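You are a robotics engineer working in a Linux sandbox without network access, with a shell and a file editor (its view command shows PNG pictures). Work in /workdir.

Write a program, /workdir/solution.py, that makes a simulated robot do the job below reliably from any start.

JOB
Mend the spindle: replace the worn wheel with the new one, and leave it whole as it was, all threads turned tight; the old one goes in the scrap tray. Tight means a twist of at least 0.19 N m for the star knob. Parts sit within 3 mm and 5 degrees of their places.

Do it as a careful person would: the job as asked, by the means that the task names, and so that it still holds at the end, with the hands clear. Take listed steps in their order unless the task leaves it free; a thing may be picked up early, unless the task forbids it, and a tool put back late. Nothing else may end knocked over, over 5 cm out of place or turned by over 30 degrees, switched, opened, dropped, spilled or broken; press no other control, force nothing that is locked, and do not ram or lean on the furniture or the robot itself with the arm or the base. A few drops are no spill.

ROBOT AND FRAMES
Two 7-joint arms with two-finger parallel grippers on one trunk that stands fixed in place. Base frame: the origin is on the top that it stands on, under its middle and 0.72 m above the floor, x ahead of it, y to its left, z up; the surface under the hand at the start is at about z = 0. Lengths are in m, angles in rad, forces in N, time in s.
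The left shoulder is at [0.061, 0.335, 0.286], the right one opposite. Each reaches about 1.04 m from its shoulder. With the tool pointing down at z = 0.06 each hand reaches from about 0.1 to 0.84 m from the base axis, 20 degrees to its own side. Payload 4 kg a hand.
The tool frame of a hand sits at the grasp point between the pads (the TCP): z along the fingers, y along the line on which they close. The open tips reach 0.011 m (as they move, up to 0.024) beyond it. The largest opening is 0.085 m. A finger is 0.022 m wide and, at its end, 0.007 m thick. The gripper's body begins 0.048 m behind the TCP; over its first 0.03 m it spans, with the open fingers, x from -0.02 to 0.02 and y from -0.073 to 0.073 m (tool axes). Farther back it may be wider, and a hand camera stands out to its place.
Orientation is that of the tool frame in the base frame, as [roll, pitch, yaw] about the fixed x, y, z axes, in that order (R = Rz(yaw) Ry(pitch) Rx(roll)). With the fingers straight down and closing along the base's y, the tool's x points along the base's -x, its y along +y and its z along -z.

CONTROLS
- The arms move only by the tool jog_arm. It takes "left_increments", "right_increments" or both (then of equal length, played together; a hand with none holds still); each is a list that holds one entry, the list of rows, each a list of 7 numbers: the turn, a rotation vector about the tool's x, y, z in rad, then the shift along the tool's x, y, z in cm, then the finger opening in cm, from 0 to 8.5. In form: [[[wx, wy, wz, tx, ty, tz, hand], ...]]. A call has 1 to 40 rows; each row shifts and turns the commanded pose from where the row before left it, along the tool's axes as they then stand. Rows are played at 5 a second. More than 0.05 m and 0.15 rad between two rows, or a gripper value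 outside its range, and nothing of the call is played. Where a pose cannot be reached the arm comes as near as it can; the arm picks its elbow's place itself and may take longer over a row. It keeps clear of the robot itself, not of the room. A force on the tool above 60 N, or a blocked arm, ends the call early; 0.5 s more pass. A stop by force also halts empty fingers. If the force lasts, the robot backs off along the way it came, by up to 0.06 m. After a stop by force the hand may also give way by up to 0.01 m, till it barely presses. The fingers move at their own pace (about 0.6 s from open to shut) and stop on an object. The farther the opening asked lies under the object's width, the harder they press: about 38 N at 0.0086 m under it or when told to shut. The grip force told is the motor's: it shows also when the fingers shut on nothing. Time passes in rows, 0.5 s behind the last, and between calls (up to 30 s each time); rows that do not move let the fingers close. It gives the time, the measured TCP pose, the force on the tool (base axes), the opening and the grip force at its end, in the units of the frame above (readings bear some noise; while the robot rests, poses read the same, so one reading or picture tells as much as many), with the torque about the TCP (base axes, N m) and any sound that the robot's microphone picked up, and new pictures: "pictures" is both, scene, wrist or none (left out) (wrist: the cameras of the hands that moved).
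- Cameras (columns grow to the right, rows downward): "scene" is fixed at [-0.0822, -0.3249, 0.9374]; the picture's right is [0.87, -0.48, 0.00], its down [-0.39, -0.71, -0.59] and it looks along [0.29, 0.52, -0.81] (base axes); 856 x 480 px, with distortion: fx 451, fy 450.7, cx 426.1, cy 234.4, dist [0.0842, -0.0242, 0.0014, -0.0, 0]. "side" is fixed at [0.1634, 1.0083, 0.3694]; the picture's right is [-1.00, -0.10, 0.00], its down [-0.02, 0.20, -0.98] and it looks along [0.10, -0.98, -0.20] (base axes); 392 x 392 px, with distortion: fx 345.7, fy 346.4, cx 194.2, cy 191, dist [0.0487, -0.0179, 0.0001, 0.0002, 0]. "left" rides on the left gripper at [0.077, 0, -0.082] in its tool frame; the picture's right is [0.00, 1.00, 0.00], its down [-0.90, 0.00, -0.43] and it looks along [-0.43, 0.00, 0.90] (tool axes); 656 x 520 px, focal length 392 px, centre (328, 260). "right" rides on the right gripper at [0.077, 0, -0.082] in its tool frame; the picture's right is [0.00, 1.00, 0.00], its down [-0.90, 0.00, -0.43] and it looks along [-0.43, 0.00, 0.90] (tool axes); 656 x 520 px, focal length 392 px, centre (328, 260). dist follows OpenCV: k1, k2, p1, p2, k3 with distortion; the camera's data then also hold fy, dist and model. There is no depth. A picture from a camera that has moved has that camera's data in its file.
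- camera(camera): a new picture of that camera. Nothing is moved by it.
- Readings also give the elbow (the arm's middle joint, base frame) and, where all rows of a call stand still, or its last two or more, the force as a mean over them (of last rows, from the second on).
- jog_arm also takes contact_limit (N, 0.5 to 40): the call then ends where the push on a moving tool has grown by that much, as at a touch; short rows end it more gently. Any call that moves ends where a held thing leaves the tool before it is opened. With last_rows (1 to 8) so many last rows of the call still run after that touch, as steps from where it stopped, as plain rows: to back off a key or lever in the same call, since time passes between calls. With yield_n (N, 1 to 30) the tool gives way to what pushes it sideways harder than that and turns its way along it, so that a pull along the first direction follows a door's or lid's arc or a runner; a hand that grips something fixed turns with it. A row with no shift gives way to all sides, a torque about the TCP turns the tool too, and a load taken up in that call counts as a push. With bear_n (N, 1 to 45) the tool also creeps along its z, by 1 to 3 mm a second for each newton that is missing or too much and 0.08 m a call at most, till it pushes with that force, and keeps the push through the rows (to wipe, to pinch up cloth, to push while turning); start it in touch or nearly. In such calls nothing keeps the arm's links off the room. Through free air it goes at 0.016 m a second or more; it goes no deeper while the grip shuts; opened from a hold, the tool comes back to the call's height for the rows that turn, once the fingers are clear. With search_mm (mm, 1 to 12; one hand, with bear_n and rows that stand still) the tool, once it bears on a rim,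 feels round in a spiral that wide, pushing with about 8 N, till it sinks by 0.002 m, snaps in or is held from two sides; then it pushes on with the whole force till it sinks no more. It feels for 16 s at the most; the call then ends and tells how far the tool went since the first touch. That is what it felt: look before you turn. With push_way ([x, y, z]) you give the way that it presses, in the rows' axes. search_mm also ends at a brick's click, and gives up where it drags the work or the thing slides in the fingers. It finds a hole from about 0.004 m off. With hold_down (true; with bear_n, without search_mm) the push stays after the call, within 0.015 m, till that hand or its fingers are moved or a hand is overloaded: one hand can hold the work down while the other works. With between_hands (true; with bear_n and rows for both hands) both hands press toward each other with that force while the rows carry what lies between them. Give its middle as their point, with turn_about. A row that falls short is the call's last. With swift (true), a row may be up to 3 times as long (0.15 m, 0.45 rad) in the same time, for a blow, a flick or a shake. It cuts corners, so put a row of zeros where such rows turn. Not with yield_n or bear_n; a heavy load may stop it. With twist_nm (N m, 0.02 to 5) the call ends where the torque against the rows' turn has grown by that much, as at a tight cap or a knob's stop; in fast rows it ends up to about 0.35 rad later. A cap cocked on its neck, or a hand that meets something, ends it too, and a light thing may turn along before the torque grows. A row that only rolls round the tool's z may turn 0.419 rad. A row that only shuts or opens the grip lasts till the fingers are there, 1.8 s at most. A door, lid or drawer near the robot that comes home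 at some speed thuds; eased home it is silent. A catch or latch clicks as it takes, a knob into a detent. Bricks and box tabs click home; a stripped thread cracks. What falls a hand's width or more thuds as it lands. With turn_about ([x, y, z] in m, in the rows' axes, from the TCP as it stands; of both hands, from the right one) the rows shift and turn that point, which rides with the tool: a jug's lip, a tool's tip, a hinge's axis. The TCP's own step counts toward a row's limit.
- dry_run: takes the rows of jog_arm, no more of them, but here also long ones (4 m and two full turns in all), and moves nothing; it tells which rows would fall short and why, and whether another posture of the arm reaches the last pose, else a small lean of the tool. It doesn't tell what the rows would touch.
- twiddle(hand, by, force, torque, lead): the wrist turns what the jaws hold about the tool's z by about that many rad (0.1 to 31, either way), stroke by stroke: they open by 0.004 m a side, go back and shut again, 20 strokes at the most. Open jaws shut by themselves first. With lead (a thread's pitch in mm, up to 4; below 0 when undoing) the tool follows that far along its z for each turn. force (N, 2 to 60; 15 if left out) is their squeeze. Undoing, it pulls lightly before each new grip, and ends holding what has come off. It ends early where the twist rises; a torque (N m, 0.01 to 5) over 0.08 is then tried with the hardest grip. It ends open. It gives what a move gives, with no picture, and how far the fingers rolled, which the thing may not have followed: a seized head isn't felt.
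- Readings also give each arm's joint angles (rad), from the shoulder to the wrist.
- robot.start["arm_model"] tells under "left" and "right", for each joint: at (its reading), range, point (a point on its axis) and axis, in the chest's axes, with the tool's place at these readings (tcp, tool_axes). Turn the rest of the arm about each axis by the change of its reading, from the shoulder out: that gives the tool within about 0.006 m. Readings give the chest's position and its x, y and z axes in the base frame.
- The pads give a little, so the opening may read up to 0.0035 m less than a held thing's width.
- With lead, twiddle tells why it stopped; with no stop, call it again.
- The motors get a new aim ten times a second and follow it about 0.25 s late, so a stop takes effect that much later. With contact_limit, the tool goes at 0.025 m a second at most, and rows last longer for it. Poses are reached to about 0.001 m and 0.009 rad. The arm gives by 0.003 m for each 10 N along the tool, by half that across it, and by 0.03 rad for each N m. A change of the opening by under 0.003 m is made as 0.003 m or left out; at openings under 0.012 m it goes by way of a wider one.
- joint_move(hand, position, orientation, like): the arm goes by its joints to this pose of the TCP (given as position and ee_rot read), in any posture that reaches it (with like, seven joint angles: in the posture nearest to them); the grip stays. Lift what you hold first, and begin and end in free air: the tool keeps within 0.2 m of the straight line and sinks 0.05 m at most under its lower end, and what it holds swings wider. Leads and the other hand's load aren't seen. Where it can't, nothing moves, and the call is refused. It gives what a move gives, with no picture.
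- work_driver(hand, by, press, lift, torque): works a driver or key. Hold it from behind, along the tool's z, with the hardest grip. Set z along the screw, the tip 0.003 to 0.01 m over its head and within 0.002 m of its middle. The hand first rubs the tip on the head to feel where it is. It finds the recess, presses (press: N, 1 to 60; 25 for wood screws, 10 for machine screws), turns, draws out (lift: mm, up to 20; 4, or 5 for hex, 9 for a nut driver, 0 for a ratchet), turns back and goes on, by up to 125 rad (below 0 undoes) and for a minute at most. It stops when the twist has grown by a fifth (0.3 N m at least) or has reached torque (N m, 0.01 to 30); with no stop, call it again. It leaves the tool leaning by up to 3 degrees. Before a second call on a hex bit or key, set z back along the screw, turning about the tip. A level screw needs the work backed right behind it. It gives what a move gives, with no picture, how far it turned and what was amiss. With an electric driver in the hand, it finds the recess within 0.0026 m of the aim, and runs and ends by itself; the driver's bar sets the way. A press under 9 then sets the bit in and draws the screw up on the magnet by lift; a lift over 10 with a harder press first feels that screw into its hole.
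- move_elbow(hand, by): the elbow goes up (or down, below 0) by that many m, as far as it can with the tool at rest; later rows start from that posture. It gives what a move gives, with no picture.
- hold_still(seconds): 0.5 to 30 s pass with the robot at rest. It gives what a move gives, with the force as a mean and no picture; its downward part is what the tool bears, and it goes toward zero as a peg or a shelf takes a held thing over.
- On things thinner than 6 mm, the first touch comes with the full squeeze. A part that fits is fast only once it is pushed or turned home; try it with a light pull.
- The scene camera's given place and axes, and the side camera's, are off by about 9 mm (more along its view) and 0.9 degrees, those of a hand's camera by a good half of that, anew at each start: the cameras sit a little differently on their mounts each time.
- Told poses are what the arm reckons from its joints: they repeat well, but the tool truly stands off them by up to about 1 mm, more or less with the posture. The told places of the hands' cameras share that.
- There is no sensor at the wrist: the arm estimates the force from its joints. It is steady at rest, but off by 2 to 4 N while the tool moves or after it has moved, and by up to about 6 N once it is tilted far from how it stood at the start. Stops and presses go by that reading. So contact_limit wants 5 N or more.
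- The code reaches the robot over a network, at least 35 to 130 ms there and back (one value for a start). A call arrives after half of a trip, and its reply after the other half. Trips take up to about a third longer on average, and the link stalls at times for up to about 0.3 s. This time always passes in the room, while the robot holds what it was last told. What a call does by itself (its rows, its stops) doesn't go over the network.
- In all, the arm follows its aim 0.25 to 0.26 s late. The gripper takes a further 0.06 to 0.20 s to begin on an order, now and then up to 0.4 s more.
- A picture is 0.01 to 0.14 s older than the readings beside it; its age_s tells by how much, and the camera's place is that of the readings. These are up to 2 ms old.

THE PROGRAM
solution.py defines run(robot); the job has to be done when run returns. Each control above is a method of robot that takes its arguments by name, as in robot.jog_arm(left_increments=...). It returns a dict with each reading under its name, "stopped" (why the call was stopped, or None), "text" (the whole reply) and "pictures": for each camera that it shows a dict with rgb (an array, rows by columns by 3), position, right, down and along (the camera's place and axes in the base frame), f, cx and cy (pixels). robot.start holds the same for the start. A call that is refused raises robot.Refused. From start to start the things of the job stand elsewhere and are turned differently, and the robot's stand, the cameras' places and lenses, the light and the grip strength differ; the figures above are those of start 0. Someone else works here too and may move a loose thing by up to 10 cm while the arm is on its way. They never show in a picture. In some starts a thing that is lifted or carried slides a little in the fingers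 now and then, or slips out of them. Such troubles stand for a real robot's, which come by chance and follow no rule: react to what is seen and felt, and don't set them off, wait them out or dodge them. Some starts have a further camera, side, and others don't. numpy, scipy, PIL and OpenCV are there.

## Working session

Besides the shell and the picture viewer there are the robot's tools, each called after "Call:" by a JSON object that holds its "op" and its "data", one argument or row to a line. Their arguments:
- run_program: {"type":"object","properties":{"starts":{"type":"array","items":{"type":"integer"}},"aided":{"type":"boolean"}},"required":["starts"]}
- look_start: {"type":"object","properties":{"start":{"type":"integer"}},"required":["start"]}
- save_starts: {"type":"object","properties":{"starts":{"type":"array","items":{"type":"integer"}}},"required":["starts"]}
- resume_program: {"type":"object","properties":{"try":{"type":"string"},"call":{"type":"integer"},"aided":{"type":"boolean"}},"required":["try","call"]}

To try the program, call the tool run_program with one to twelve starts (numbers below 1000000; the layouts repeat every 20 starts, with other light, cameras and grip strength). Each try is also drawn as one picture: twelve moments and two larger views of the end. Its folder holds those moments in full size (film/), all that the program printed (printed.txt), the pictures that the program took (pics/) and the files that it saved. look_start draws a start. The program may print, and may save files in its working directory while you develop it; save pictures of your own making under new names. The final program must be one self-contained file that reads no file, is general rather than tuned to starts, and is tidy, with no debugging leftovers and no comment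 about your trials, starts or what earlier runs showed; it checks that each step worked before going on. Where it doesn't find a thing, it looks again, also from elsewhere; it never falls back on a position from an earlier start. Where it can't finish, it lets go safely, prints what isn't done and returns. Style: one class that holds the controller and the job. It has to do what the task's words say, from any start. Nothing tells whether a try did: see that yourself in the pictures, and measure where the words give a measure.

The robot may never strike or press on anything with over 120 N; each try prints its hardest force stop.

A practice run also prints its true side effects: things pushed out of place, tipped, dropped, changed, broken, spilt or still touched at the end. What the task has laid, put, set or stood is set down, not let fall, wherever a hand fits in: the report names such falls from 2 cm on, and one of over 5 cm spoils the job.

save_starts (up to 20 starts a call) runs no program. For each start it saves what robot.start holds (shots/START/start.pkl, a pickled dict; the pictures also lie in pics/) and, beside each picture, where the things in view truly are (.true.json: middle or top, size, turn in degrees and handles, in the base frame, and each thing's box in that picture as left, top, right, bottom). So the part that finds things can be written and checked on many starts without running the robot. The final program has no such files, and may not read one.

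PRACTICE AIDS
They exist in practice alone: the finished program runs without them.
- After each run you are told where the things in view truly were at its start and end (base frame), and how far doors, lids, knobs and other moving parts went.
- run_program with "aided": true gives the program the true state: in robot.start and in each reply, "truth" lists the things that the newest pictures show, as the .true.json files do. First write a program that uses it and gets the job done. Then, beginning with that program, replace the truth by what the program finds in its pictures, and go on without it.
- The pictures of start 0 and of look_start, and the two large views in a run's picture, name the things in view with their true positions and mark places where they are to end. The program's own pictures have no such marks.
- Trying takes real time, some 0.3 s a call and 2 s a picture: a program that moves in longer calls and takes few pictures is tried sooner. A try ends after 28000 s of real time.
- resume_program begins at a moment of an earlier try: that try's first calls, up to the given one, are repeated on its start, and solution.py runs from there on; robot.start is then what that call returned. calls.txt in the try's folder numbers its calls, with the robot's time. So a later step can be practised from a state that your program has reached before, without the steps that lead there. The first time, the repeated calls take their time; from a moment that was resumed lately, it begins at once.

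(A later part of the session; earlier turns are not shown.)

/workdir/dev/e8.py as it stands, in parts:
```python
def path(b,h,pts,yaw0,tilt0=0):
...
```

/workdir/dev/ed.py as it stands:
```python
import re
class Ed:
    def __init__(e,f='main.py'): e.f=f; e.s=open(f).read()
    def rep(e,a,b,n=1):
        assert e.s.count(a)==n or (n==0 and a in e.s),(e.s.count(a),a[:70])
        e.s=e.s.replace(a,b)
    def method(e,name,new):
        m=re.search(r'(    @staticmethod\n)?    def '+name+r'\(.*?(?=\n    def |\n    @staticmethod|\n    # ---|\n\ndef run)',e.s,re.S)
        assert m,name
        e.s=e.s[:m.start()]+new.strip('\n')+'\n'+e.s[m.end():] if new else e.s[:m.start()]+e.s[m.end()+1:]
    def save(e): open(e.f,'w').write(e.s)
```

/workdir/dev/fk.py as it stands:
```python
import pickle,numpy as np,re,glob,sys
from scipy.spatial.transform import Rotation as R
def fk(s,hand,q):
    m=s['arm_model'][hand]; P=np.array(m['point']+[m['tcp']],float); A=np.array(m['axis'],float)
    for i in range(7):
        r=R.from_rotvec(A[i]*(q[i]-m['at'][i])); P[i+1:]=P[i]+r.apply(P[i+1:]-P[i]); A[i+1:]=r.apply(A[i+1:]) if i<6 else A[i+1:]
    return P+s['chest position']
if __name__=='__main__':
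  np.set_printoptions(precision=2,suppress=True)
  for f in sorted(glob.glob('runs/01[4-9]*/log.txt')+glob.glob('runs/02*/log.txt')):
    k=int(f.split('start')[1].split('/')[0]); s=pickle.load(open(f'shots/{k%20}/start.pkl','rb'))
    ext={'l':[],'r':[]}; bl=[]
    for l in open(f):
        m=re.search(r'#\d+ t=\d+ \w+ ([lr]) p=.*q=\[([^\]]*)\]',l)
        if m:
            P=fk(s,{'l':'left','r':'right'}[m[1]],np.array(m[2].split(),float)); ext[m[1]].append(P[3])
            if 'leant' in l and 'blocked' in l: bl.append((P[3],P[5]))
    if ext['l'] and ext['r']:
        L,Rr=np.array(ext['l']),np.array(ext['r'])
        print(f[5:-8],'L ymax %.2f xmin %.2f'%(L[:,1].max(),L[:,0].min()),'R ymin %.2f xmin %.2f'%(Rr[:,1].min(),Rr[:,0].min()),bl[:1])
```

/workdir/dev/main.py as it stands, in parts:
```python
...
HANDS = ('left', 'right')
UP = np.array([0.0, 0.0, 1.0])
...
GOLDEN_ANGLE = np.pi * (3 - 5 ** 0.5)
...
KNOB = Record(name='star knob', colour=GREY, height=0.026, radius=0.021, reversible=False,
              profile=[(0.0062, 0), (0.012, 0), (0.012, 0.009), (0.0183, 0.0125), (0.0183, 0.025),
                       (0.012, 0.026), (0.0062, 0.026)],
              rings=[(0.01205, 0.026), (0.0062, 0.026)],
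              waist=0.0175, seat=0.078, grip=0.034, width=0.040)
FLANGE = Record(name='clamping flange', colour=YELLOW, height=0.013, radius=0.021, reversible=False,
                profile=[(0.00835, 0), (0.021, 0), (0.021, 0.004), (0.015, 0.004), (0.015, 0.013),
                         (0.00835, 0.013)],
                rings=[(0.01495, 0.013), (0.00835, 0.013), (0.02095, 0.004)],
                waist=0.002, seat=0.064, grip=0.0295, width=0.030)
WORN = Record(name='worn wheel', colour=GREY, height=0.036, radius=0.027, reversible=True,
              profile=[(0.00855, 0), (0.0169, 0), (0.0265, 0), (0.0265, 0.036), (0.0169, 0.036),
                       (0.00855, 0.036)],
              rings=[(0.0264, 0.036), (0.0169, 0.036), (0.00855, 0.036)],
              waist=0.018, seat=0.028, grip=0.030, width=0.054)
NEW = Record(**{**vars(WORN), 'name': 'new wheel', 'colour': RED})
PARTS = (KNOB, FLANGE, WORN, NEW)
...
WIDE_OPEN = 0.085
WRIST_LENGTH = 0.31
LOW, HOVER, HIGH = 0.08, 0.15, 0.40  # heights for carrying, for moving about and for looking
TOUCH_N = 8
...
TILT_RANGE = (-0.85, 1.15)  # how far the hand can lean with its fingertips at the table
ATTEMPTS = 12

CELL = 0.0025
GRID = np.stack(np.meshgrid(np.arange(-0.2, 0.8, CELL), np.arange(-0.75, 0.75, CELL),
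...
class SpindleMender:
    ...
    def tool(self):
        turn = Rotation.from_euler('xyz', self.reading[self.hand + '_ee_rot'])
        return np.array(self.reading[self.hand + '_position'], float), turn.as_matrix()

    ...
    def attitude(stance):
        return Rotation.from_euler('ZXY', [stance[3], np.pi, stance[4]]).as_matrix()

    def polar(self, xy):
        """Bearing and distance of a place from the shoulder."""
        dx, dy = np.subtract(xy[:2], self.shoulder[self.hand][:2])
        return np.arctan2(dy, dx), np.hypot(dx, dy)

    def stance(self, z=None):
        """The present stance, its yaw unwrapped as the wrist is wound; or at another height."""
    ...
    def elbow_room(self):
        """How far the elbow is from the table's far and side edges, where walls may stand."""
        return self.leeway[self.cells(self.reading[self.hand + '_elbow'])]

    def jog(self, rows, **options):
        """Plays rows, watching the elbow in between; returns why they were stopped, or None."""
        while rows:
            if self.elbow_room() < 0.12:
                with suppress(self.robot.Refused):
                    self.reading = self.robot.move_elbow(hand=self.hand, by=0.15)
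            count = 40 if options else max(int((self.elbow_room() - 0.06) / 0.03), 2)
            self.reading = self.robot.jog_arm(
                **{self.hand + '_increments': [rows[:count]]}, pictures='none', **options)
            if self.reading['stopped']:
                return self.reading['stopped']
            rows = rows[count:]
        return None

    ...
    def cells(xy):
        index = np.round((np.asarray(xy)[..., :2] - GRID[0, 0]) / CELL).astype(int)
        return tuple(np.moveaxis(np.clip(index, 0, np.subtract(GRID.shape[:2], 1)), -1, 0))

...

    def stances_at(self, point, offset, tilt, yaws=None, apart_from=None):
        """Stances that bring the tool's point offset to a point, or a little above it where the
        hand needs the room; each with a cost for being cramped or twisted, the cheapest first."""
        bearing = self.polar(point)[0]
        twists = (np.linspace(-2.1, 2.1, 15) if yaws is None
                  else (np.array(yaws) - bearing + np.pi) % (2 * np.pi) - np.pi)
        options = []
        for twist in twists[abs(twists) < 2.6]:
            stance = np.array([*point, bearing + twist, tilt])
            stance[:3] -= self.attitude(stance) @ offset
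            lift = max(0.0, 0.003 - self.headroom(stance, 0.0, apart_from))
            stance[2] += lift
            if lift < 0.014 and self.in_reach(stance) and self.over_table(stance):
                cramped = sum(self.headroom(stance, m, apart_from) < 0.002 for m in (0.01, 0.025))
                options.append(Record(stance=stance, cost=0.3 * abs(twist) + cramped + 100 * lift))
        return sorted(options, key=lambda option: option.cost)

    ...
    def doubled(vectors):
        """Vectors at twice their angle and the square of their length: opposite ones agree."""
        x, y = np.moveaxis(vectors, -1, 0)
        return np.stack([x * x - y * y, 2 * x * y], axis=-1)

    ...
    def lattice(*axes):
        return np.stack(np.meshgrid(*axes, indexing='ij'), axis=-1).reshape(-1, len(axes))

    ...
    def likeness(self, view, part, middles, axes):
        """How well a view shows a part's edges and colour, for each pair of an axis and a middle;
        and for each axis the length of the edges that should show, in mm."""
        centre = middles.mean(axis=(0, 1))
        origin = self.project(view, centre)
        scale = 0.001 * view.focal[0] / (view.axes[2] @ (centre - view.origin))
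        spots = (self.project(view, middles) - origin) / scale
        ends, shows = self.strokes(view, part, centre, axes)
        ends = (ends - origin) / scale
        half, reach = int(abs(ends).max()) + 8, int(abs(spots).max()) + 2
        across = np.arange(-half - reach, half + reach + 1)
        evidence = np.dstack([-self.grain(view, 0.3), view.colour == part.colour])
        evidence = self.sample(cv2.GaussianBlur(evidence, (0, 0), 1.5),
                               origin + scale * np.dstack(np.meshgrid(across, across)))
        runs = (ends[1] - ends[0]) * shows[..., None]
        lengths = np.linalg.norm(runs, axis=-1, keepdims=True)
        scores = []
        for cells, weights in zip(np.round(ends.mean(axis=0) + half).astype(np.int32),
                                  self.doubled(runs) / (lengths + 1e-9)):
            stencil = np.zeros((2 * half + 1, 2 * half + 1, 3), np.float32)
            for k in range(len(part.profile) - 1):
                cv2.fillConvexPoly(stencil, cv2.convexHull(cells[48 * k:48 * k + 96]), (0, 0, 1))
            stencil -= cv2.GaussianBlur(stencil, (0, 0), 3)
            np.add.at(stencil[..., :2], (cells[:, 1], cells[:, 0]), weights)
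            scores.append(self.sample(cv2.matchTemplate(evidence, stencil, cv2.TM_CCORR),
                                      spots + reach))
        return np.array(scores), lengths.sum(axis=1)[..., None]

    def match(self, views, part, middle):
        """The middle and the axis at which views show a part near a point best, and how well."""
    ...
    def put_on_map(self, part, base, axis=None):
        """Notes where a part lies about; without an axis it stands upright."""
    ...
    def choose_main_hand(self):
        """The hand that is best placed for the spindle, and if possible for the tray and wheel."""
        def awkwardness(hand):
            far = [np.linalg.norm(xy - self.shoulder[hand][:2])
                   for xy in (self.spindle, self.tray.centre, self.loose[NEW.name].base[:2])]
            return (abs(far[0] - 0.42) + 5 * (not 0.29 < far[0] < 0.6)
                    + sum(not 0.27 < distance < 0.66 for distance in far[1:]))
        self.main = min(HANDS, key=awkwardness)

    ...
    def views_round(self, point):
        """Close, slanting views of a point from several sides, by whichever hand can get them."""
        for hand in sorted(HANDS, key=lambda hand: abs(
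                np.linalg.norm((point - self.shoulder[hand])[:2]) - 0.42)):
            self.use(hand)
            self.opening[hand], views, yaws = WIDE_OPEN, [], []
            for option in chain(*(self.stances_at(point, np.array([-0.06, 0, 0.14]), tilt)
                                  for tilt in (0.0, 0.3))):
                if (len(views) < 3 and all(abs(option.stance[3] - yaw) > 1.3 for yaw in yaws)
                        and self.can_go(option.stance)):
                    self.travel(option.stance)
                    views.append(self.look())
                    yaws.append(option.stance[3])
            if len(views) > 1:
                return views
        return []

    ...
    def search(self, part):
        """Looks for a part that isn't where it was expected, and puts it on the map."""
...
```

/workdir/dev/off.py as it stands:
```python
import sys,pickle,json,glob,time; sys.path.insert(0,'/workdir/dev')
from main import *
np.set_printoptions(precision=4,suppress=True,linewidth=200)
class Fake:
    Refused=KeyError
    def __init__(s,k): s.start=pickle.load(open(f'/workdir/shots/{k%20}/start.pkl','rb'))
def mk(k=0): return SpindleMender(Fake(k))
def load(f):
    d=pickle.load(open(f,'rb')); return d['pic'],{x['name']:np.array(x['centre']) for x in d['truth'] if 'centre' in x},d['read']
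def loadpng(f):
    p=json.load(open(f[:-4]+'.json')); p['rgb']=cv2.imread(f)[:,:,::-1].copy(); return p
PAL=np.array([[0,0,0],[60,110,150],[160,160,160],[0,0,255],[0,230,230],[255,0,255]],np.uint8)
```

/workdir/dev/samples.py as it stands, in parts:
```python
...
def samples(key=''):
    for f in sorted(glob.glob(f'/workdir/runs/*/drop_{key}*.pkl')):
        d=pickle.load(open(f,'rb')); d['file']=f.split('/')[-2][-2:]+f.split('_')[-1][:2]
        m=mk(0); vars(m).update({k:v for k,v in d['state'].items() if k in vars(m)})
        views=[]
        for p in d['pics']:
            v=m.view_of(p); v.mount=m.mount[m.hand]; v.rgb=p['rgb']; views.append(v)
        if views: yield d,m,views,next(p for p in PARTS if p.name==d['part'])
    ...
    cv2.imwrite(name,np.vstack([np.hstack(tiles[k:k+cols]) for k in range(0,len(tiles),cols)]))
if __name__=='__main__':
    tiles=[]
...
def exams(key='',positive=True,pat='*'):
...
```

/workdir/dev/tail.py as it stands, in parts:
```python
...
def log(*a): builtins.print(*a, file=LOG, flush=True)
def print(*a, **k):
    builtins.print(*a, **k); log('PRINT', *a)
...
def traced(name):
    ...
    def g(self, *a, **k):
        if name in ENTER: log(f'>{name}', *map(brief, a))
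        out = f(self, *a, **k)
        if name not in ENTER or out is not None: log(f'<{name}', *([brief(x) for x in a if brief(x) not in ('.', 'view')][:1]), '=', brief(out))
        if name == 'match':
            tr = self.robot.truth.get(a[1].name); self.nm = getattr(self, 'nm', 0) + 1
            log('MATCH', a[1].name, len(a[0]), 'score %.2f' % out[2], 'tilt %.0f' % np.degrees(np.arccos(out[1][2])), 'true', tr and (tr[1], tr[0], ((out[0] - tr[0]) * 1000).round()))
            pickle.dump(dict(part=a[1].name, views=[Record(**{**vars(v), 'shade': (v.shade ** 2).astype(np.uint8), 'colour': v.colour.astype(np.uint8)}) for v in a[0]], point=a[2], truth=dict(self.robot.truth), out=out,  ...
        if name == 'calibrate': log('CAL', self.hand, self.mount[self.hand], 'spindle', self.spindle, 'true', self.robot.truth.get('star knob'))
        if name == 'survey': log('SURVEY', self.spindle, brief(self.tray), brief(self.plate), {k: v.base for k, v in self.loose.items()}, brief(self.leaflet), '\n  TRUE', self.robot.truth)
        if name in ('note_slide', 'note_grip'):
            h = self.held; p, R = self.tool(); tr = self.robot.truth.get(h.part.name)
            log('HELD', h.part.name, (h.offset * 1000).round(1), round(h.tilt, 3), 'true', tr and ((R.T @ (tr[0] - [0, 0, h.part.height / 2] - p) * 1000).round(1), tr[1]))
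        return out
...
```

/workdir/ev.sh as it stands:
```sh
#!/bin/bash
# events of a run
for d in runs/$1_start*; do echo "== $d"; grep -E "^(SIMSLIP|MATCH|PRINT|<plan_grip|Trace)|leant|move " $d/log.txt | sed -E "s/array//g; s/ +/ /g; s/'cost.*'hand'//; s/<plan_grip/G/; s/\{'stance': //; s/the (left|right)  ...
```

Call:
{"op": "run_program", "data": {
  "starts": [54,55,56],
  "aided": true
}}

```text
start 54: the program ran to its end; ended at 655 s after 358 calls; force stops 0; side effects: none; picture: runs/025_start54/film.png
truly, at the start (base frame, m): spacer ring middle [0.193, 0.02, 0.024], turned -90.0 degrees; new wheel middle [0.28, 0.185, 0.018], turned -25.0 degrees; clamping flange middle [0.193, 0.02, 0.071], turned -90.0 degrees; star knob middle [0.193, 0.02, 0.091], turned -90.0 degrees; worn wheel middle [0.193, 0.02, 0.046], turned -90.0 degrees; scrap tray top [0.218, -0.2, 0.004], turned -90.0 degrees; leaflet middle [0.522, 0.029, 0.133], turned -84.0 degrees; scrap tray middle [0.218, -0.2, 0.013], turned -90.0 degrees
truly, at the end (base frame, m): spacer ring middle [0.193, 0.02, 0.024], turned -90.0 degrees; new wheel middle [0.28, 0.185, 0.018], turned -25.0 degrees; clamping flange middle [0.193, 0.02, 0.071], turned -90.0 degrees; star knob middle [0.174, 0.07, 0.023], turned 94.0 degrees; worn wheel middle [0.193, 0.02, 0.046], turned -90.0 degrees; scrap tray top [0.218, -0.2, 0.004], turned -90.0 degrees
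Stopped: the star knob is nowhere to be seen. Not done: star knob to the table, clamping flange to the table, worn wheel to the tray, new wheel to the spindle, clamping flange to the spindle, star knob to the spindle

start 55: the program ran to its end; ended at 1194 s after 771 calls; force stops 0; side effects: none; picture: runs/025_start55/film.png
truly, at the start (base frame, m): spacer ring middle [0.243, -0.03, 0.024], turned -90.0 degrees; new wheel middle [0.353, 0.129, 0.018], turned 97.0 degrees; clamping flange middle [0.243, -0.03, 0.071], turned -90.0 degrees; star knob middle [0.243, -0.03, 0.091], turned -90.0 degrees; worn wheel middle [0.243, -0.03, 0.046], turned -90.0 degrees; scrap tray top [0.268, -0.25, 0.004], turned -90.0 degrees; leaflet middle [0.536, 0.082, 0.133], turned -81.0 degrees; scrap tray middle [0.268, -0.25, 0.013], turned -90.0 degrees
truly, at the end (base frame, m): spacer ring middle [0.243, -0.03, 0.024], turned -87.0 degrees; new wheel middle [0.353, 0.13, 0.018], turned 98.0 degrees; clamping flange middle [0.243, -0.03, 0.071], turned -86.0 degrees; star knob middle [0.264, 0.006, 0.031], turned 163.0 degrees; worn wheel middle [0.243, -0.03, 0.046], turned -86.0 degrees; scrap tray top [0.268, -0.25, 0.004], turned -90.0 degrees
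star knob: the fingers met something beside the star knob
Stopped: the star knob is nowhere to be seen. Not done: star knob to the table, clamping flange to the table, worn wheel to the tray, new wheel to the spindle, clamping flange to the spindle, star knob to the spindle

start 56: the program ran to its end; ended at 951 s after 584 calls; force stops 0; side effects: none; picture: runs/025_start56/film.png
truly, at the start (base frame, m): spacer ring middle [0.243, 0.02, 0.024], turned -90.0 degrees; new wheel middle [0.275, 0.31, 0.018], turned -110.0 degrees; clamping flange middle [0.243, 0.02, 0.071], turned -90.0 degrees; star knob middle [0.243, 0.02, 0.091], turned -90.0 degrees; worn wheel middle [0.243, 0.02, 0.046], turned -90.0 degrees; scrap tray top [0.268, -0.2, 0.004], turned -90.0 degrees; leaflet middle [0.53, 0.008, 0.133], turned -75.0 degrees; scrap tray middle [0.268, -0.2, 0.013], turned -90.0 degrees
truly, at the end (base frame, m): spacer ring middle [0.243, 0.02, 0.024], turned -90.0 degrees; new wheel middle [0.275, 0.31, 0.018], turned -110.0 degrees; clamping flange middle [0.243, 0.02, 0.071], turned -90.0 degrees; star knob middle [0.267, 0.07, 0.03], turned -12.0 degrees; worn wheel middle [0.243, 0.02, 0.046], turned -90.0 degrees; scrap tray top [0.268, -0.2, 0.004], turned -90.0 degrees
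Stopped: the star knob is nowhere to be seen. Not done: star knob to the table, clamping flange to the table, worn wheel to the tray, new wheel to the spindle, clamping flange to the spindle, star knob to the spindle
```

```bash
cd /workdir; ./ev.sh 025 110 | grep -v "score 0.0\|score -0" | awk '!/MATCH/ || n[$0]++<1' | head -70
```

```text
== runs/025_start54
G star knob = '[ 0.3015 0.0379 0.034 -0.8814 0. ]', : 'left', 'width': '0.04', 'swing': '0'}
MATCH star knob 3 score 0.18 tilt 151 true (0, ([0.174, 0.07 , 0.023]), ([-5., 5., 11.]))
MATCH star knob 3 score 0.12 tilt 167 true (0, ([0.174, 0.07 , 0.023]), ([ 22., -49., 50.]))
MATCH star knob 3 score 0.18 tilt 177 true (0, ([0.174, 0.07 , 0.023]), ([-3., -0., 5.]))
MATCH star knob 3 score 0.13 tilt 100 true (0, ([0.174, 0.07 , 0.023]), ([48., 3., -7.]))
MATCH star knob 3 score 0.17 tilt 158 true (0, ([0.174, 0.07 , 0.023]), ([-3., -3., 11.]))
MATCH star knob 3 score 0.12 tilt 103 true (0, ([0.174, 0.07 , 0.023]), ([ 51., -107., -7.]))
PRINT Stopped: the star knob is nowhere to be seen. Not done: star knob to the table, clamping flange to the t
== runs/025_start55
G star knob = '[ 0.3543 -0.0306 0.034 -0.8975 0. ]', : 'left', 'width': '0.04', 'swing': '0'}
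MATCH star knob 3 score 0.20 tilt 179 true (0, ([0.248, 0.019, 0.023]), ([-2., 5., 4.]))
MATCH star knob 3 score 0.21 tilt 165 true (0, ([0.248, 0.019, 0.023]), ([ -2., -49., 36.]))
MATCH star knob 3 score 0.22 tilt 175 true (0, ([0.248, 0.019, 0.023]), ([-2., 5., 4.]))
MATCH star knob 3 score 0.24 tilt 177 true (0, ([0.248, 0.019, 0.023]), ([-2., 4., 4.]))
MATCH star knob 3 score 0.31 tilt 170 true (0, ([0.248, 0.019, 0.023]), ([0., 3., 1.]))
G star knob = '[ 0.2489 0.0262 0.033 -1.8854 1.15 ]', : 'left', 'width': '0.042', 'swing': '-0.85'}
 #258 t=524 move l p=[0.2715 0.0768 0.1526] w=0.0642 F=[-1.7, 2.5, -2.0] Tz=0.33 q=[-0.5 0.8 -0.8 2.3 -0.7 0.6
 #260 t=527 move l p=[0.273 0.1022 0.1495] w=0.0642 F=[-3.3, 3.1, -2.3] Tz=0.52 q=[-0.3 0.8 -0.3 2.3 -1. 1. 3.
 #262 t=529 move l p=[0.2633 0.0695 0.0996] w=0.0642 F=[-2.6, 3.6, -1.7] Tz=0.6 q=[-0.5 1.1 -0.6 2.3 -1.1 0.6 
 #264 t=530 move l p=[0.2569 0.0534 0.0746] w=0.0642 F=[-2.1, 3.0, -3.0] Tz=0.42 q=[-0.5 1.2 -0.7 2.3 -1.1 0.4
 #266 t=534 move l p=[0.2495 0.0267 0.033 ] w=0.0642 F=[-2.4, 4.8, -2.4] Tz=0.65 q=[-0.6 1.5 -0.9 2.3 -0.9 0.1
 #268 t=536 move l p=[0.2494 0.0259 0.0334] w=0.0642 F=[-2.4, 4.0, -2.2] Tz=0.59 q=[-0.5 1.5 -0.9 2.3 -1. 0.1 
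 #270 t=538 move l p=[0.2495 0.0259 0.0333] w=0.0642 F=[-2.8, 3.9, -1.4] Tz=0.64 q=[-0.6 1.5 -0.9 2.3 -1. 0.1 
 #272 t=539 move l p=[0.2486 0.0268 0.0333] w=0.0642 F=[-2.4, 4.0, -2.6] Tz=0.52 q=[-0.5 1.5 -0.9 2.3 -1. 0.1 
 #274 t=541 move l p=[0.2486 0.0269 0.0334] w=0.0642 F=[-1.8, 1.7, -2.7] Tz=0.41 q=[-0.6 1.5 -0.9 2.3 -1. 0.1 
 #277 t=543 move l p=[0.2486 0.0269 0.0334] w=0.0403 F=[-1.5, 1.6, -2.6] Tz=0.37 q=[-0.6 1.5 -0.9 2.3 -1. 0.1 
 #279 t=545 move l p=[0.2483 0.0263 0.0565] w=0.0403 F=[-3.6, 4.1, -3.1] Tz=0.78 q=[-0.6 1.5 -0.9 2.3 -1. 0.1 
 #283 t=548 move l p=[0.2486 0.0267 0.0795] w=0.0403 F=[-2.2, 3.1, -4.1] Tz=0.5 q=[-0.5 1.4 -0.9 2.4 -1.1 0.2 
 #285 t=550 move l p=[0.2484 0.0268 0.1139] w=0.0403 F=[-2.6, 3.7, -2.1] Tz=0.6 q=[-0.5 1.2 -0.9 2.4 -1.2 0.3 
 #287 t=552 move l p=[0.2546 0.0226 0.1328] w=0.0403 F=[-1.7, 2.5, -2.2] Tz=0.29 q=[-0.4 0.9 -0.8 2.4 -1.4 0.4
MATCH star knob 3 score 0.29 tilt 94 true (90, ([ 0.361, -0.016, 0.021]), ([-2., 2., -1.]))
G star knob = '[ 0.3614 -0.0189 0.0266 -1.1097 -0.3 ]', : 'left', 'width': '0.042', 'swing': '1.15'}
 #343 t=628 move l p=[0.3533 0.0074 0.0829] w=0.0635 F=[-1.6, 2.2, -2.0] Tz=0.19 q=[ 0. 1. -0.2 2.4 1.2 -1.1 0
MATCH star knob 3 score 0.36 tilt 170 true (0, ([ 0.355, -0.029, 0.013]), ([-1., 2., 5.]))
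G star knob = '[ 0.3513 -0.0297 0.0259 -2.3129 -0.85 ]', : 'left', 'width': '0.042', 'swing': '1.15'}
PRINT star knob: the fingers met something beside the star knob
MATCH star knob 3 score 0.20 tilt 163 true (0, ([0.403, 0.049, 0.013]), ([-157., -79., 46.]))
MATCH star knob 3 score 0.53 tilt 2 true (0, ([0.403, 0.049, 0.013]), ([ 1., 1., -1.]))
G star knob = '[ 0.4011 0.0425 0.0259 -1.8968 -0.85 ]', : 'left', 'width': '0.04', 'swing': '-0.85'}
 #471 t=804 move l p=[0.2914 0.0294 0.0792] w=0.0399 F=[-1.4, 1.4, -1.5] Tz=0.22 q=[ 0. 0.7 -0.4 2.3 -1.3 0.5 
 #473 t=806 move l p=[0.2701 0.0311 0.0787] w=0.0399 F=[-2.7, 4.5, -2.4] Tz=0.52 q=[-0.4 1.2 -0.7 2.3 -1.1 0.4
 #475 t=811 move l p=[0.2697 0.031 0.0348] w=0.0399 F=[-3.1, 2.6, -1.1] Tz=0.5 q=[-0.5 1.4 -0.8 2.3 -1. 0.3 3.
 #478 t=813 move l p=[0.2698 0.031 0.0348] w=0.065 F=[-1.6, 2.9, -2.9] Tz=0.27 q=[-0.5 1.4 -0.7 2.3 -1.1 0.3 3
 #480 t=815 move l p=[0.2825 0.0617 0.0812] w=0.065 F=[-2.8, 3.0, -1.9] Tz=0.54 q=[-0.4 1.1 -0.5 2.3 -1.1 0.7 
 #482 t=818 move l p=[0.292 0.0912 0.1268] w=0.065 F=[-1.2, 3.1, -1.7] Tz=0.33 q=[-0.2 0.8 -0.2 2.3 -1.1 1. 3.
MATCH star knob 3 score 0.13 tilt 96 true (90, ([0.264, 0.006, 0.031]), ([-12., 21., -16.]))
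MATCH star knob 3 score 0.21 tilt 163 true (90, ([0.264, 0.006, 0.031]), ([-18., -36., 28.]))
MATCH star knob 3 score 0.12 tilt 108 true (90, ([0.264, 0.006, 0.031]), ([ 8., 24., -14.]))
MATCH star knob 3 score 0.15 tilt 92 true (90, ([0.264, 0.006, 0.031]), ([-2., 3., 2.]))
MATCH star knob 3 score 0.18 tilt 89 true (90, ([0.264, 0.006, 0.031]), ([-0., -0., 0.]))
MATCH star knob 3 score 0.10 tilt 43 true (90, ([0.264, 0.006, 0.031]), ([-32., -22., 12.]))
MATCH star knob 3 score 0.10 tilt 99 true (90, ([0.264, 0.006, 0.031]), ([ 11., -93., -16.]))
 #652 t=1070 move l p=[0.3465 0.1974 0.3642] w=0.0847 F=[-1.0, 0.2, 0.4] Tz=0.03 q=[-0.8 0.1 -1.2 1.6 -0. 1.5 
MATCH star knob 3 score 0.11 tilt 102 true (90, ([0.264, 0.006, 0.031]), ([ 10., -94., -15.]))
MATCH star knob 3 score 0.11 tilt 101 true (90, ([0.264, 0.006, 0.031]), ([-49., -95., -10.]))
PRINT Stopped: the star knob is nowhere to be seen. Not done: star knob to the table, clamping flange to the t
== runs/025_start56
 #1 t=4 move l p=[0.4451 0.3113 0.2837] w=0.0852 F=[-0.2, -1.8, 0.3] Tz=0.03 q=[ 2.7 -0.2 2.6 1.7 0.1 1.2 3. ]
G star knob = '[ 0.3523 0.0349 0.034 -0.7917 0. ]', : 'left', 'width': '0.04', 'swing': '0'}
MATCH star knob 3 score 0.27 tilt 177 true (0, ([0.24 , 0.072, 0.023]), ([-1., 1., -2.]))
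G star knob = '[0.2393 0.0729 0.0345 1.5192 0. ]', : 'left', 'width': '0.042', 'swing': '1.15'}
MATCH star knob 3 score 0.49 tilt 2 true (0, ([0.35 , 0.052, 0.013]), ([ 0., -1., 0.]))
G star knob = '[ 0.3517 0.0446 0.0259 -1.3653 -0.85 ]', : 'left', 'width': '0.04', 'swing': '-0.85'}
 #244 t=493 move l p=[0.2471 0.0827 0.1202] w=0.0408 F=[-2.9, -1.1, 2.9] Tz=0.34 q=[-0.4 0.7 -0.5 2.5 -1.3 0.6
 #246 t=495 move l p=[0.2346 0.0895 0.0797] w=0.0408 F=[-2.1, 0.3, 4.3] Tz=0.44 q=[-0.6 1.2 -0.7 2.4 -1. 0.4 3
 #248 t=499 move l p=[0.2348 0.0897 0.0355] w=0.0408 F=[-1.5, 0.2, 4.9] Tz=0.31 q=[-0.7 1.4 -0.7 2.4 -0.8 0.3 
 #251 t=502 move l p=[0.2349 0.0897 0.0353] w=0.0656 F=[-2.2, 0.2, 4.4] Tz=0.38 q=[-0.7 1.4 -0.7 2.4 -0.8 0.3 
 #253 t=504 move l p=[0.2479 0.1198 0.0813] w=0.0656 F=[-2.2, 0.1, 3.3] Tz=0.22 q=[-0.6 1.1 -0.5 2.4 -0.9 0.6 
 #255 t=506 move l p=[0.2561 0.1491 0.1274] w=0.0656 F=[-2.2, -0.8, 3.0] Tz=0.39 q=[-0.6 0.9 -0.4 2.3 -0.8 0.9
```

```bash
cd /workdir; for k in 55 56; do grep -E "er=0\.(0|1[01])" runs/025_start$k/log.txt | sed -E 's/ w=.*Tz=[-0-9.]+//; s/ inhand.*//; s/ +/ /g' | cut -c1-105 | head -14; done; cd dev; python3 - <<'E'
from samples import *
for d,m,views,part in exams('star',pat='025*'):
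    print(d['file'],d['truth'][part.name],views[0].mount.any(),round(d['out'][2],2))
E
```

```text
 #257 t=521 jog_ l p=[0.2722 0.077 0.1531] q=[-0.7 1.2 -1.4 2.3 0.4 0.5 1.2] er=0.00 
 #258 t=524 move l p=[0.2715 0.0768 0.1526] q=[-0.5 0.8 -0.8 2.3 -0.7 0.6 2.4] er=0.10 
 #259 t=525 jog_ l p=[0.2733 0.1023 0.1499] q=[-0.7 1. -0.8 2.3 -0.7 0.6 2.6] er=0.00 
 #261 t=528 jog_ l p=[0.2633 0.0695 0.0997] q=[-0.5 1.1 -0.6 2.3 -1.1 0.6 3.1] er=0.07 
 #262 t=529 move l p=[0.2633 0.0695 0.0996] q=[-0.5 1.1 -0.6 2.3 -1.1 0.6 3.1] er=0.07 ['left hand out of
 #263 t=530 jog_ l p=[0.2567 0.053 0.0745] q=[-0.5 1.2 -0.7 2.3 -1.1 0.4 3.1] er=0.04 
 #264 t=530 move l p=[0.2569 0.0534 0.0746] q=[-0.5 1.2 -0.7 2.3 -1.1 0.4 3.1] er=0.04 ['left hand out of
 #265 t=533 jog_ l p=[0.2498 0.0265 0.0328] q=[-0.6 1.5 -0.9 2.3 -0.8 0.1 2.8] er=0.01 
 #266 t=534 move l p=[0.2495 0.0267 0.033 ] q=[-0.6 1.5 -0.9 2.3 -0.9 0.1 3. ] er=0.01 ['left hand out of
 #267 t=535 jog_ l p=[0.2493 0.0261 0.0327] q=[-0.5 1.5 -0.9 2.3 -0.9 0.1 3. ] er=0.02 
 #268 t=536 move l p=[0.2494 0.0259 0.0334] q=[-0.5 1.5 -0.9 2.3 -1. 0.1 3. ] er=0.02 ['left hand out of 
 #269 t=537 jog_ l p=[0.2492 0.0259 0.0334] q=[-0.6 1.5 -0.9 2.3 -1. 0.1 3. ] er=0.02 
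 #270 t=538 move l p=[0.2495 0.0259 0.0333] q=[-0.6 1.5 -0.9 2.3 -1. 0.1 3. ] er=0.02 ['left hand out of 
 #271 t=539 jog_ l p=[0.2488 0.0268 0.0334] q=[-0.5 1.5 -0.9 2.3 -1. 0.1 3. ] er=0.02 
 #243 t=489 jog_ l p=[0.2468 0.0831 0.1209] q=[-0.7 1.1 -1.1 2.5 0. 0.1 1.7] er=0.05
 #245 t=494 jog_ l p=[0.2347 0.0897 0.0802] q=[-0.6 1.2 -0.7 2.4 -1. 0.4 3. ] er=0.06
 #246 t=495 move l p=[0.2346 0.0895 0.0797] q=[-0.6 1.2 -0.7 2.4 -1. 0.4 3. ] er=0.06
 #247 t=498 jog_ l p=[0.2351 0.0896 0.0355] q=[-0.7 1.4 -0.8 2.4 -0.6 0.2 2.8] er=0.02
 #248 t=499 move l p=[0.2348 0.0897 0.0355] q=[-0.7 1.4 -0.7 2.4 -0.8 0.3 3. ] er=0.04 ['left hand out of
 #249 t=501 jog_ l p=[0.2348 0.0897 0.0353] q=[-0.7 1.4 -0.7 2.4 -0.8 0.3 3. ] er=0.04 
 #251 t=502 move l p=[0.2349 0.0897 0.0353] q=[-0.7 1.4 -0.7 2.4 -0.8 0.3 3. ] er=0.04 ['left hand out of
 #252 t=502 jog_ l p=[0.2474 0.1201 0.0814] q=[-0.7 1.2 -0.7 2.4 -0.6 0.5 2.8] er=0.02 
 #253 t=504 move l p=[0.2479 0.1198 0.0813] q=[-0.6 1.1 -0.5 2.4 -0.9 0.6 3.1] er=0.08 ['left hand out of
 #254 t=505 jog_ l p=[0.2563 0.1495 0.1276] q=[-0.8 1. -0.6 2.3 -0.7 0.7 2.8] er=0.06 
 #255 t=506 move l p=[0.2561 0.1491 0.1274] q=[-0.6 0.9 -0.4 2.3 -0.8 0.9 3. ] er=0.11 ['left hand out of
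 #256 t=507 jog_ l p=[0.2593 0.1641 0.1504] q=[-0.7 0.8 -0.4 2.3 -0.7 0.9 2.9] er=0.10 
 #331 t=594 jog_ l p=[0.2625 0.0831 0.1139] q=[-0.7 1.1 -1.2 2.5 1. 0.2 0.6] er=0.04
 #332 t=599 move l p=[0.2622 0.0834 0.1131] q=[-0.6 0.9 -0.9 2.5 -1.1 0.2 2.8] er=0.11
025/54_1 (array([0.174, 0.07 , 0.023]), 0, 94.0) False 0.18
025/54_3 (array([0.174, 0.07 , 0.023]), 0, 94.0) False 0.18
025/55_1 (array([0.248, 0.019, 0.023]), 0, 94.0) False 0.2
025/55_10 (array([0.403, 0.049, 0.013]), 0, 83.0) True 0.53
025/55_11 (array([0.264, 0.006, 0.031]), 90, 163.0) False 0.13
025/55_13 (array([0.264, 0.006, 0.031]), 90, 163.0) False 0.12
025/55_14 (array([0.264, 0.006, 0.031]), 90, 163.0) False 0.15
025/55_15 (array([0.264, 0.006, 0.031]), 90, 163.0) True 0.18
025/55_3 (array([0.248, 0.019, 0.023]), 0, 94.0) False 0.22
025/55_6 (array([ 0.361, -0.016,  0.021]), 90, 21.0) False 0.29
025/55_7 (array([ 0.355, -0.029,  0.013]), 0, 82.0) False 0.36
025/56_1 (array([0.24 , 0.072, 0.023]), 0, 92.0) False 0.27
025/56_2 (array([0.35 , 0.052, 0.013]), 0, 128.0) True 0.49
025/56_3 (array([0.2  , 0.04 , 0.023]), 0, 49.0) False 0.25
025/56_4 (array([0.267, 0.07 , 0.03 ]), 90, -12.0) False 0.16
025/56_6 (array([0.267, 0.07 , 0.03 ]), 90, -12.0) False 0.11
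025/56_8 (array([0.267, 0.07 , 0.03 ]), 90, -12.0) False 0.16
```

```bash
cd /workdir; cat > dev/t5.py <<'E'
import sys; sys.path.insert(0,'dev')
from fk import *
np.set_printoptions(precision=2,suppress=True,linewidth=200)
def fkR(s,hand,q):
    m=s['arm_model'][hand]; A=np.array(m['axis'],float); T=np.array(m['tool_axes'],float)
    for i in range(7):
        r=R.from_rotvec(A[i]*(q[i]-m['at'][i])); T=r.apply(T)
        if i<6: A[i+1:]=r.apply(A[i+1:])
    return T.T
rows=[]
for f in sorted(glob.glob('runs/01[4-9]*/log.txt')+glob.glob('runs/02*/log.txt')):
    k=int(f.split('start')[1].split('/')[0]); s=pickle.load(open(f'shots/{k%20}/start.pkl','rb')); seen=set(); last=''
    for l in open(f):
        m=re.search(r'#\d+ t=\d+ (\w+) ([lr]) p=.*q=\[([^\]]*)\]',l)
        if m and m[1]=='jog_' and m[3] not in seen and last!='move':
            seen.add(m[3]); h={'l':'left','r':'right'}[m[2]]
            q=np.array(m[3].split(),float); P=fk(s,h,q); ax=fkR(s,h,q)
            S,E,W,T=P[1],P[3],P[5],P[7]; fi=(T-W)/np.linalg.norm(T-W); u=(W-S)/np.linalg.norm(W-S)
            up=np.array([0,0,1.])-u*u[2]; up/=np.linalg.norm(up); sd=np.cross(u,up)
            e=E-S; act=np.arctan2(e@sd,e@up); b=np.arctan2(u[1],u[0]); spin=np.sign(s['arm_model'][h]['axis'][0][2])
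            wound=b+spin*q[6]; yaw=wound+(np.arctan2(ax[0,1],-ax[1,1])-wound+np.pi)%(2*np.pi)-np.pi
            rows.append([np.arccos(-fi[2]),act,-fi@sd,yaw-b,-fi@up,np.linalg.norm(W-S),spin,*q])
        if m: last=m[1]
A=np.array(rows); print(len(A)); np.save('/tmp/A.npy',A)
for sel in (A[:,0]<0.15,A[:,0]>0.15,A[:,0]>-1):
  B=A[sel]; X=np.c_[B[:,2],B[:,3],np.ones(len(B)),B[:,6]]; w=np.linalg.lstsq(X,B[:,1],rcond=None)[0]; r=B[:,1]-X@w; print(w,r.std(),np.percentile(abs(r),[50,90,99,100]))
import cv2
im=np.full((500,500,3),255,np.uint8)
for r,p in zip(A,X@w): cv2.circle(im,(int(250+p*130),int(250-r[1]*130)),2,(0,0,255) if r[0]>0.7 else (0,160,0) if r[0]>0.15 else (255,0,0),-1)
cv2.line(im,(0,500),(500,0),(0,0,0)); cv2.imwrite('v.png',im)
E
python3 dev/t5.py
```

```text
3060
[0.3  0.14 0.01 0.17] 0.17333069481301336 [0.1  0.27 0.54 1.48]
[ 0.2   0.1  -0.01  0.2 ] 0.40519923665784363 [0.23 0.69 1.09 1.48]
[0.2  0.13 0.01 0.17] 0.23633880323581802 [0.12 0.36 0.82 1.54]
```

View /workdir/v.png

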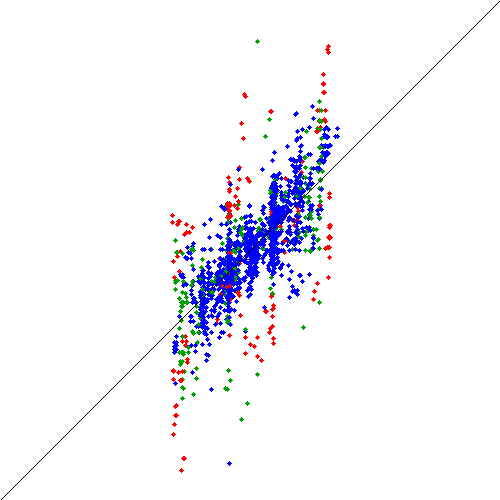

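```bash
cd /workdir/dev; cat > e7.py <<'E'
from ed import Ed
e=Ed()
e.rep('''            count = 40 if options else max(int((self.elbow_room() - 0.06) / 0.03), 2)
''','''            leaning = self.tool()[1][2, 2] > -0.98 or np.abs(rows)[:, :2].sum() > 0.2
            count = max(int((self.elbow_room() - 0.06) / (0.08 if leaning else 0.03)), 2)
            count = 40 if options else count
''')
e.rep('''    def stances_at(self''','''    def elbow_out(self, stance):
        """Whether the elbow, which swings aside as the fingers lean, may pass the table's edge."""
        shoulder, fingers = self.shoulder[self.hand], self.attitude(stance)[:, 2]
        bearing = self.polar(stance[:3] - WRIST_LENGTH * fingers)[0]
        ahead, aside = Rotation.from_euler('z', bearing).as_matrix().T[:2]
        elbow = shoulder + ELBOW_SWING * (ahead - np.clip(fingers @ aside / 0.35, -1, 1) * aside)
        return self.leeway[self.cells(elbow)] < 0.08

    def stances_at(self''')
e.rep('''                options.append(Record(stance=stance, cost=0.3 * abs(twist) + cramped + 100 * lift))
''','''                cost = 0.3 * abs(twist) + cramped + 100 * lift + 12 * self.elbow_out(stance)
                options.append(Record(stance=stance, cost=cost))
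''')
e.rep("WRIST_LENGTH = 0.31\n","WRIST_LENGTH, ELBOW_SWING = 0.31, 0.3\n")
e.rep('''        for hand in sorted(HANDS, key=lambda hand: abs(
                np.linalg.norm((point - self.shoulder[hand])[:2]) - 0.42)):
''','''        def awkwardness(hand):
            far = np.linalg.norm((point - self.shoulder[hand])[:2])
            return abs(far - 0.42) + 0.1 * (hand != self.hand) + (not self.mount[hand].any())

        for hand in sorted(HANDS, key=awkwardness):
''')
e.rep('''view.colour == part.colour])
''','''view.colour == part.colour,
                              -DARK * np.log(view.shade.mean(axis=-1) + 1)])
''')
e.rep('''        for cells, weights in zip(np.round(ends.mean(axis=0) + half).astype(np.int32),
                                  self.doubled(runs) / (lengths + 1e-9)):
            stencil = np.zeros((2 * half + 1, 2 * half + 1, 3), np.float32)
            for k in range(len(part.profile) - 1):
                cv2.fillConvexPoly(stencil, cv2.convexHull(cells[48 * k:48 * k + 96]), (0, 0, 1))
''','''        for axis, cells, weights in zip(axes, np.round(ends.mean(axis=0) + half).astype(np.int32),
                                        self.doubled(runs) / (lengths + 1e-9)):
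            stencil = np.zeros((2 * half + 1, 2 * half + 1, 4), np.float32)
            for k in sorted(range(len(part.profile) - 1), reverse=bool(axis @ (centre - view.origin) > 0)):
                cv2.fillConvexPoly(stencil, cv2.convexHull(cells[48 * k:48 * k + 96]),
                                   (0, 0, 1, int(k in part.dark)))
''')
e.rep("waist=0.0175,","dark=(2, 3, 4), waist=0.0175,")
e.rep("waist=0.002,","dark=(), waist=0.002,")
e.rep("waist=0.018,","dark=(), waist=0.018,")
e.rep("ATTEMPTS = 12\n","ATTEMPTS = 12\nDARK = 2.0\n")
e.save()
E
python3 e7.py; cat > t4.py <<'E'
from samples import *
import main
S=list(samples('star'))+[s for s in exams('star') if s[2][0].mount.any()]
rise=np.linspace(-1,1,500); turn=np.arange(500)*GOLDEN_ANGLE
axes = np.c_[np.sqrt(1 - rise ** 2)[:, None] * np.c_[np.cos(turn), np.sin(turn)], rise]
for dk in map(float,sys.argv[1:]):
    main.DARK=dk; out=[]
    for d,m,views,part in S:
        c,tl,yw=d['truth'][part.name]
        a=np.arange(-4,4.1)*0.001; up=np.arange(-5,5.1)*0.001; mids=c+m.lattice(a,a,up).reshape(-1,len(up),3)
        sc,le=map(sum,zip(*(m.likeness(v,part,mids,axes) for v in views))); sc=sc-0.15*le
        b,*w=np.unravel_index(sc.argmax(),sc.shape); other=sc[axes@axes[b]<0.5].max()
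        out.append(f"{tl}:{np.degrees(np.arccos(axes[b,2])):.0f} e{np.linalg.norm(mids[tuple(w)]-c)*1000:.0f} s{100*sc.max()/le[b].item():.0f} m{100-100*other/sc.max():.0f}")
    print(dk,'|'.join(out))
E
(python3 t4.py 0 2 > /tmp/a.txt &  python3 t4.py 1 4 > /tmp/b.txt; wait); cat /tmp/a.txt /tmp/b.txt
```

```text
0.0 0:0 e0 s48 m17|90:88 e0 s37 m62|180:180 e2 s51 m28|90:95 e2 s35 m48|0:5 e2 s51 m15|0:0 e1 s54 m9|90:93 e1 s29 m43|180:180 e1 s47 m36|180:180 e0 s53 m30|0:5 e2 s53 m13|0:5 e1 s56 m12|0:0 e2 s58 m5|0:5 e0 s51 m12|180:180 e1 s46 m25|0:0 e0 s52 m19|90:91 e0 s16 m59|0:0 e0 s48 m12
2.0 0:0 e0 s75 m21|90:88 e0 s60 m45|180:180 e2 s72 m19|90:95 e2 s56 m46|0:5 e2 s75 m16|0:5 e0 s87 m13|90:93 e1 s54 m42|180:180 e1 s68 m26|180:180 e0 s74 m22|0:5 e2 s82 m16|0:0 e1 s82 m17|0:5 e0 s89 m10|0:5 e0 s80 m17|180:180 e1 s64 m15|0:0 e1 s79 m21|90:91 e1 s38 m42|0:0 e1 s75 m14
1.0 0:0 e0 s61 m20|90:88 e0 s49 m54|180:180 e2 s62 m23|90:95 e2 s45 m49|0:5 e2 s63 m16|0:0 e1 s70 m11|90:93 e1 s41 m47|180:180 e1 s58 m31|180:180 e0 s63 m25|0:5 e2 s67 m15|0:0 e1 s69 m15|0:5 e0 s73 m7|0:5 e0 s66 m15|180:180 e1 s55 m19|0:0 e0 s65 m20|90:91 e1 s27 m47|0:0 e0 s61 m13
4.0 0:0 e0 s102 m21|90:88 e0 s84 m33|180:180 e2 s93 m13|90:95 e2 s76 m40|0:0 e1 s99 m16|0:5 e0 s120 m15|90:93 e1 s78 m37|180:180 e1 s90 m19|180:180 e2 s95 m17|0:0 e2 s110 m18|0:0 e1 s109 m19|0:5 e0 s119 m13|0:5 e0 s109 m19|180:180 e1 s83 m9|0:0 e1 s107 m22|90:91 e1 s59 m38|0:0 e1 s103 m16
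```

```bash
cd /workdir/dev; cat > t7.py <<'E'
from samples import *
def setmap(m,d,part):
    T=d['truth']; m.tray=Record(centre=T['scrap tray'][0][:2],axes=np.eye(2),half=np.array([.07,.07])); m.plate=Record(centre=m.spindle,axes=np.eye(2),half=np.array([.065,.065])); m.loose={}
    for p in PARTS:
        m.place[p.name]=None
        if p is not part and p.name in T:
            c=T[p.name][0]
            if np.linalg.norm(c[:2]-m.spindle)<0.01: m.place[p.name]='spindle'
            else: m.put_on_map(p,c-UP*p.height/2)
if __name__=='__main__':
  for d,m,views,_ in list(exams('',None,sys.argv[2]))[int(sys.argv[1])::2]:
    if not views[0].mount.any(): continue
    out=[]
    for part in (KNOB,FLANGE,WORN):
        if part is not KNOB and part.name!=d['part'] and hash(d['file'])%3: continue
        setmap(m,d,part); mid,ax,sc=m.match(views,part,d['point']); e=np.linalg.norm(mid-d['truth'][part.name][0])
        out.append(f"{part.name[:4]} {'POS' if e<0.006 else 'neg'} {sc:.2f}"+(f" r{np.linalg.norm(mid[:2]-m.spindle)*1000:.0f} z{mid[2]*1000:.0f}" if e>0.006 and sc>0.15 else ''))
    print(d['file'],' | '.join(out),flush=True)
E
sed -i "s/loose=self.loose, spindle=self.spindle)/loose=self.loose, spindle=self.spindle, plate=self.plate, tray=self.tray)/" tail.py
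(timeout 560 python3 t7.py 0 '023*' > /tmp/a.txt & timeout 560 python3 t7.py 1 '023*' > /tmp/b.txt; wait); sort /tmp/a.txt /tmp/b.txt
```

```text
023/20_1 star neg 0.15 r6 z66
023/20_10 star POS 0.74
023/20_11 star POS 0.82 | clam neg 0.15 r120 z28 | worn neg 0.07
023/20_2 star POS 0.83
023/20_3 star neg 0.00 | clam neg 0.00 | worn neg 0.05
023/20_4 star neg 0.13
023/20_5 star neg 0.24 r66 z43
023/20_6 star neg 0.00
023/20_7 star neg 0.14
023/20_8 star neg 0.25 r67 z44 | clam neg 0.21 r67 z43 | worn neg 0.08
023/20_9 star neg 0.17 r5 z66
023/41_1 star neg 0.15 r6 z63 | clam POS 0.56 | worn neg 0.12
023/41_10 star POS 0.89 | clam neg 0.18 r118 z28 | worn neg 0.07
023/41_11 star POS 0.80 | clam neg 0.14 | worn neg 0.05
023/41_2 star POS 0.67 | clam neg 0.06 | worn neg 0.02
023/41_3 star neg 0.00 | clam neg 0.00
023/41_4 star neg 0.22 r2 z62 | clam neg 0.15 r0 z58
023/41_5 star neg 0.08 | clam POS 0.62
023/41_6 star neg 0.22 r2 z61 | clam neg 0.16 r0 z58 | worn neg 0.05
023/41_7 star neg 0.06 | clam POS 0.65 | worn neg 0.06
023/41_8 star neg 0.22 r0 z62 | clam neg 0.16 r0 z58 | worn neg 0.06
023/41_9 star neg 0.09 | clam POS 0.59
023/47_1 star neg 0.05 | worn neg 0.05
023/47_10 star neg 0.05 | worn neg 0.05
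023/47_11 star neg 0.13 | clam neg 0.17 r2 z16 | worn neg 0.05
023/47_12 star neg 0.11 | worn POS 0.40
023/47_13 star neg 0.17 r137 z32 | clam neg 0.17 r138 z33 | worn POS 0.51
023/47_2 star neg 0.15 | worn neg 0.05
023/47_3 star neg 0.16 r140 z41 | worn POS 0.51
023/47_4 star neg 0.05 | worn neg 0.05
023/47_5 star neg 0.14 | worn neg 0.05
023/47_6 star neg 0.16 r197 z30 | worn POS 0.51
023/47_7 star neg 0.06 | worn neg 0.05
023/47_8 star neg 0.13 | worn neg 0.05
023/47_9 star neg 0.19 r186 z20 | worn POS 0.48
```

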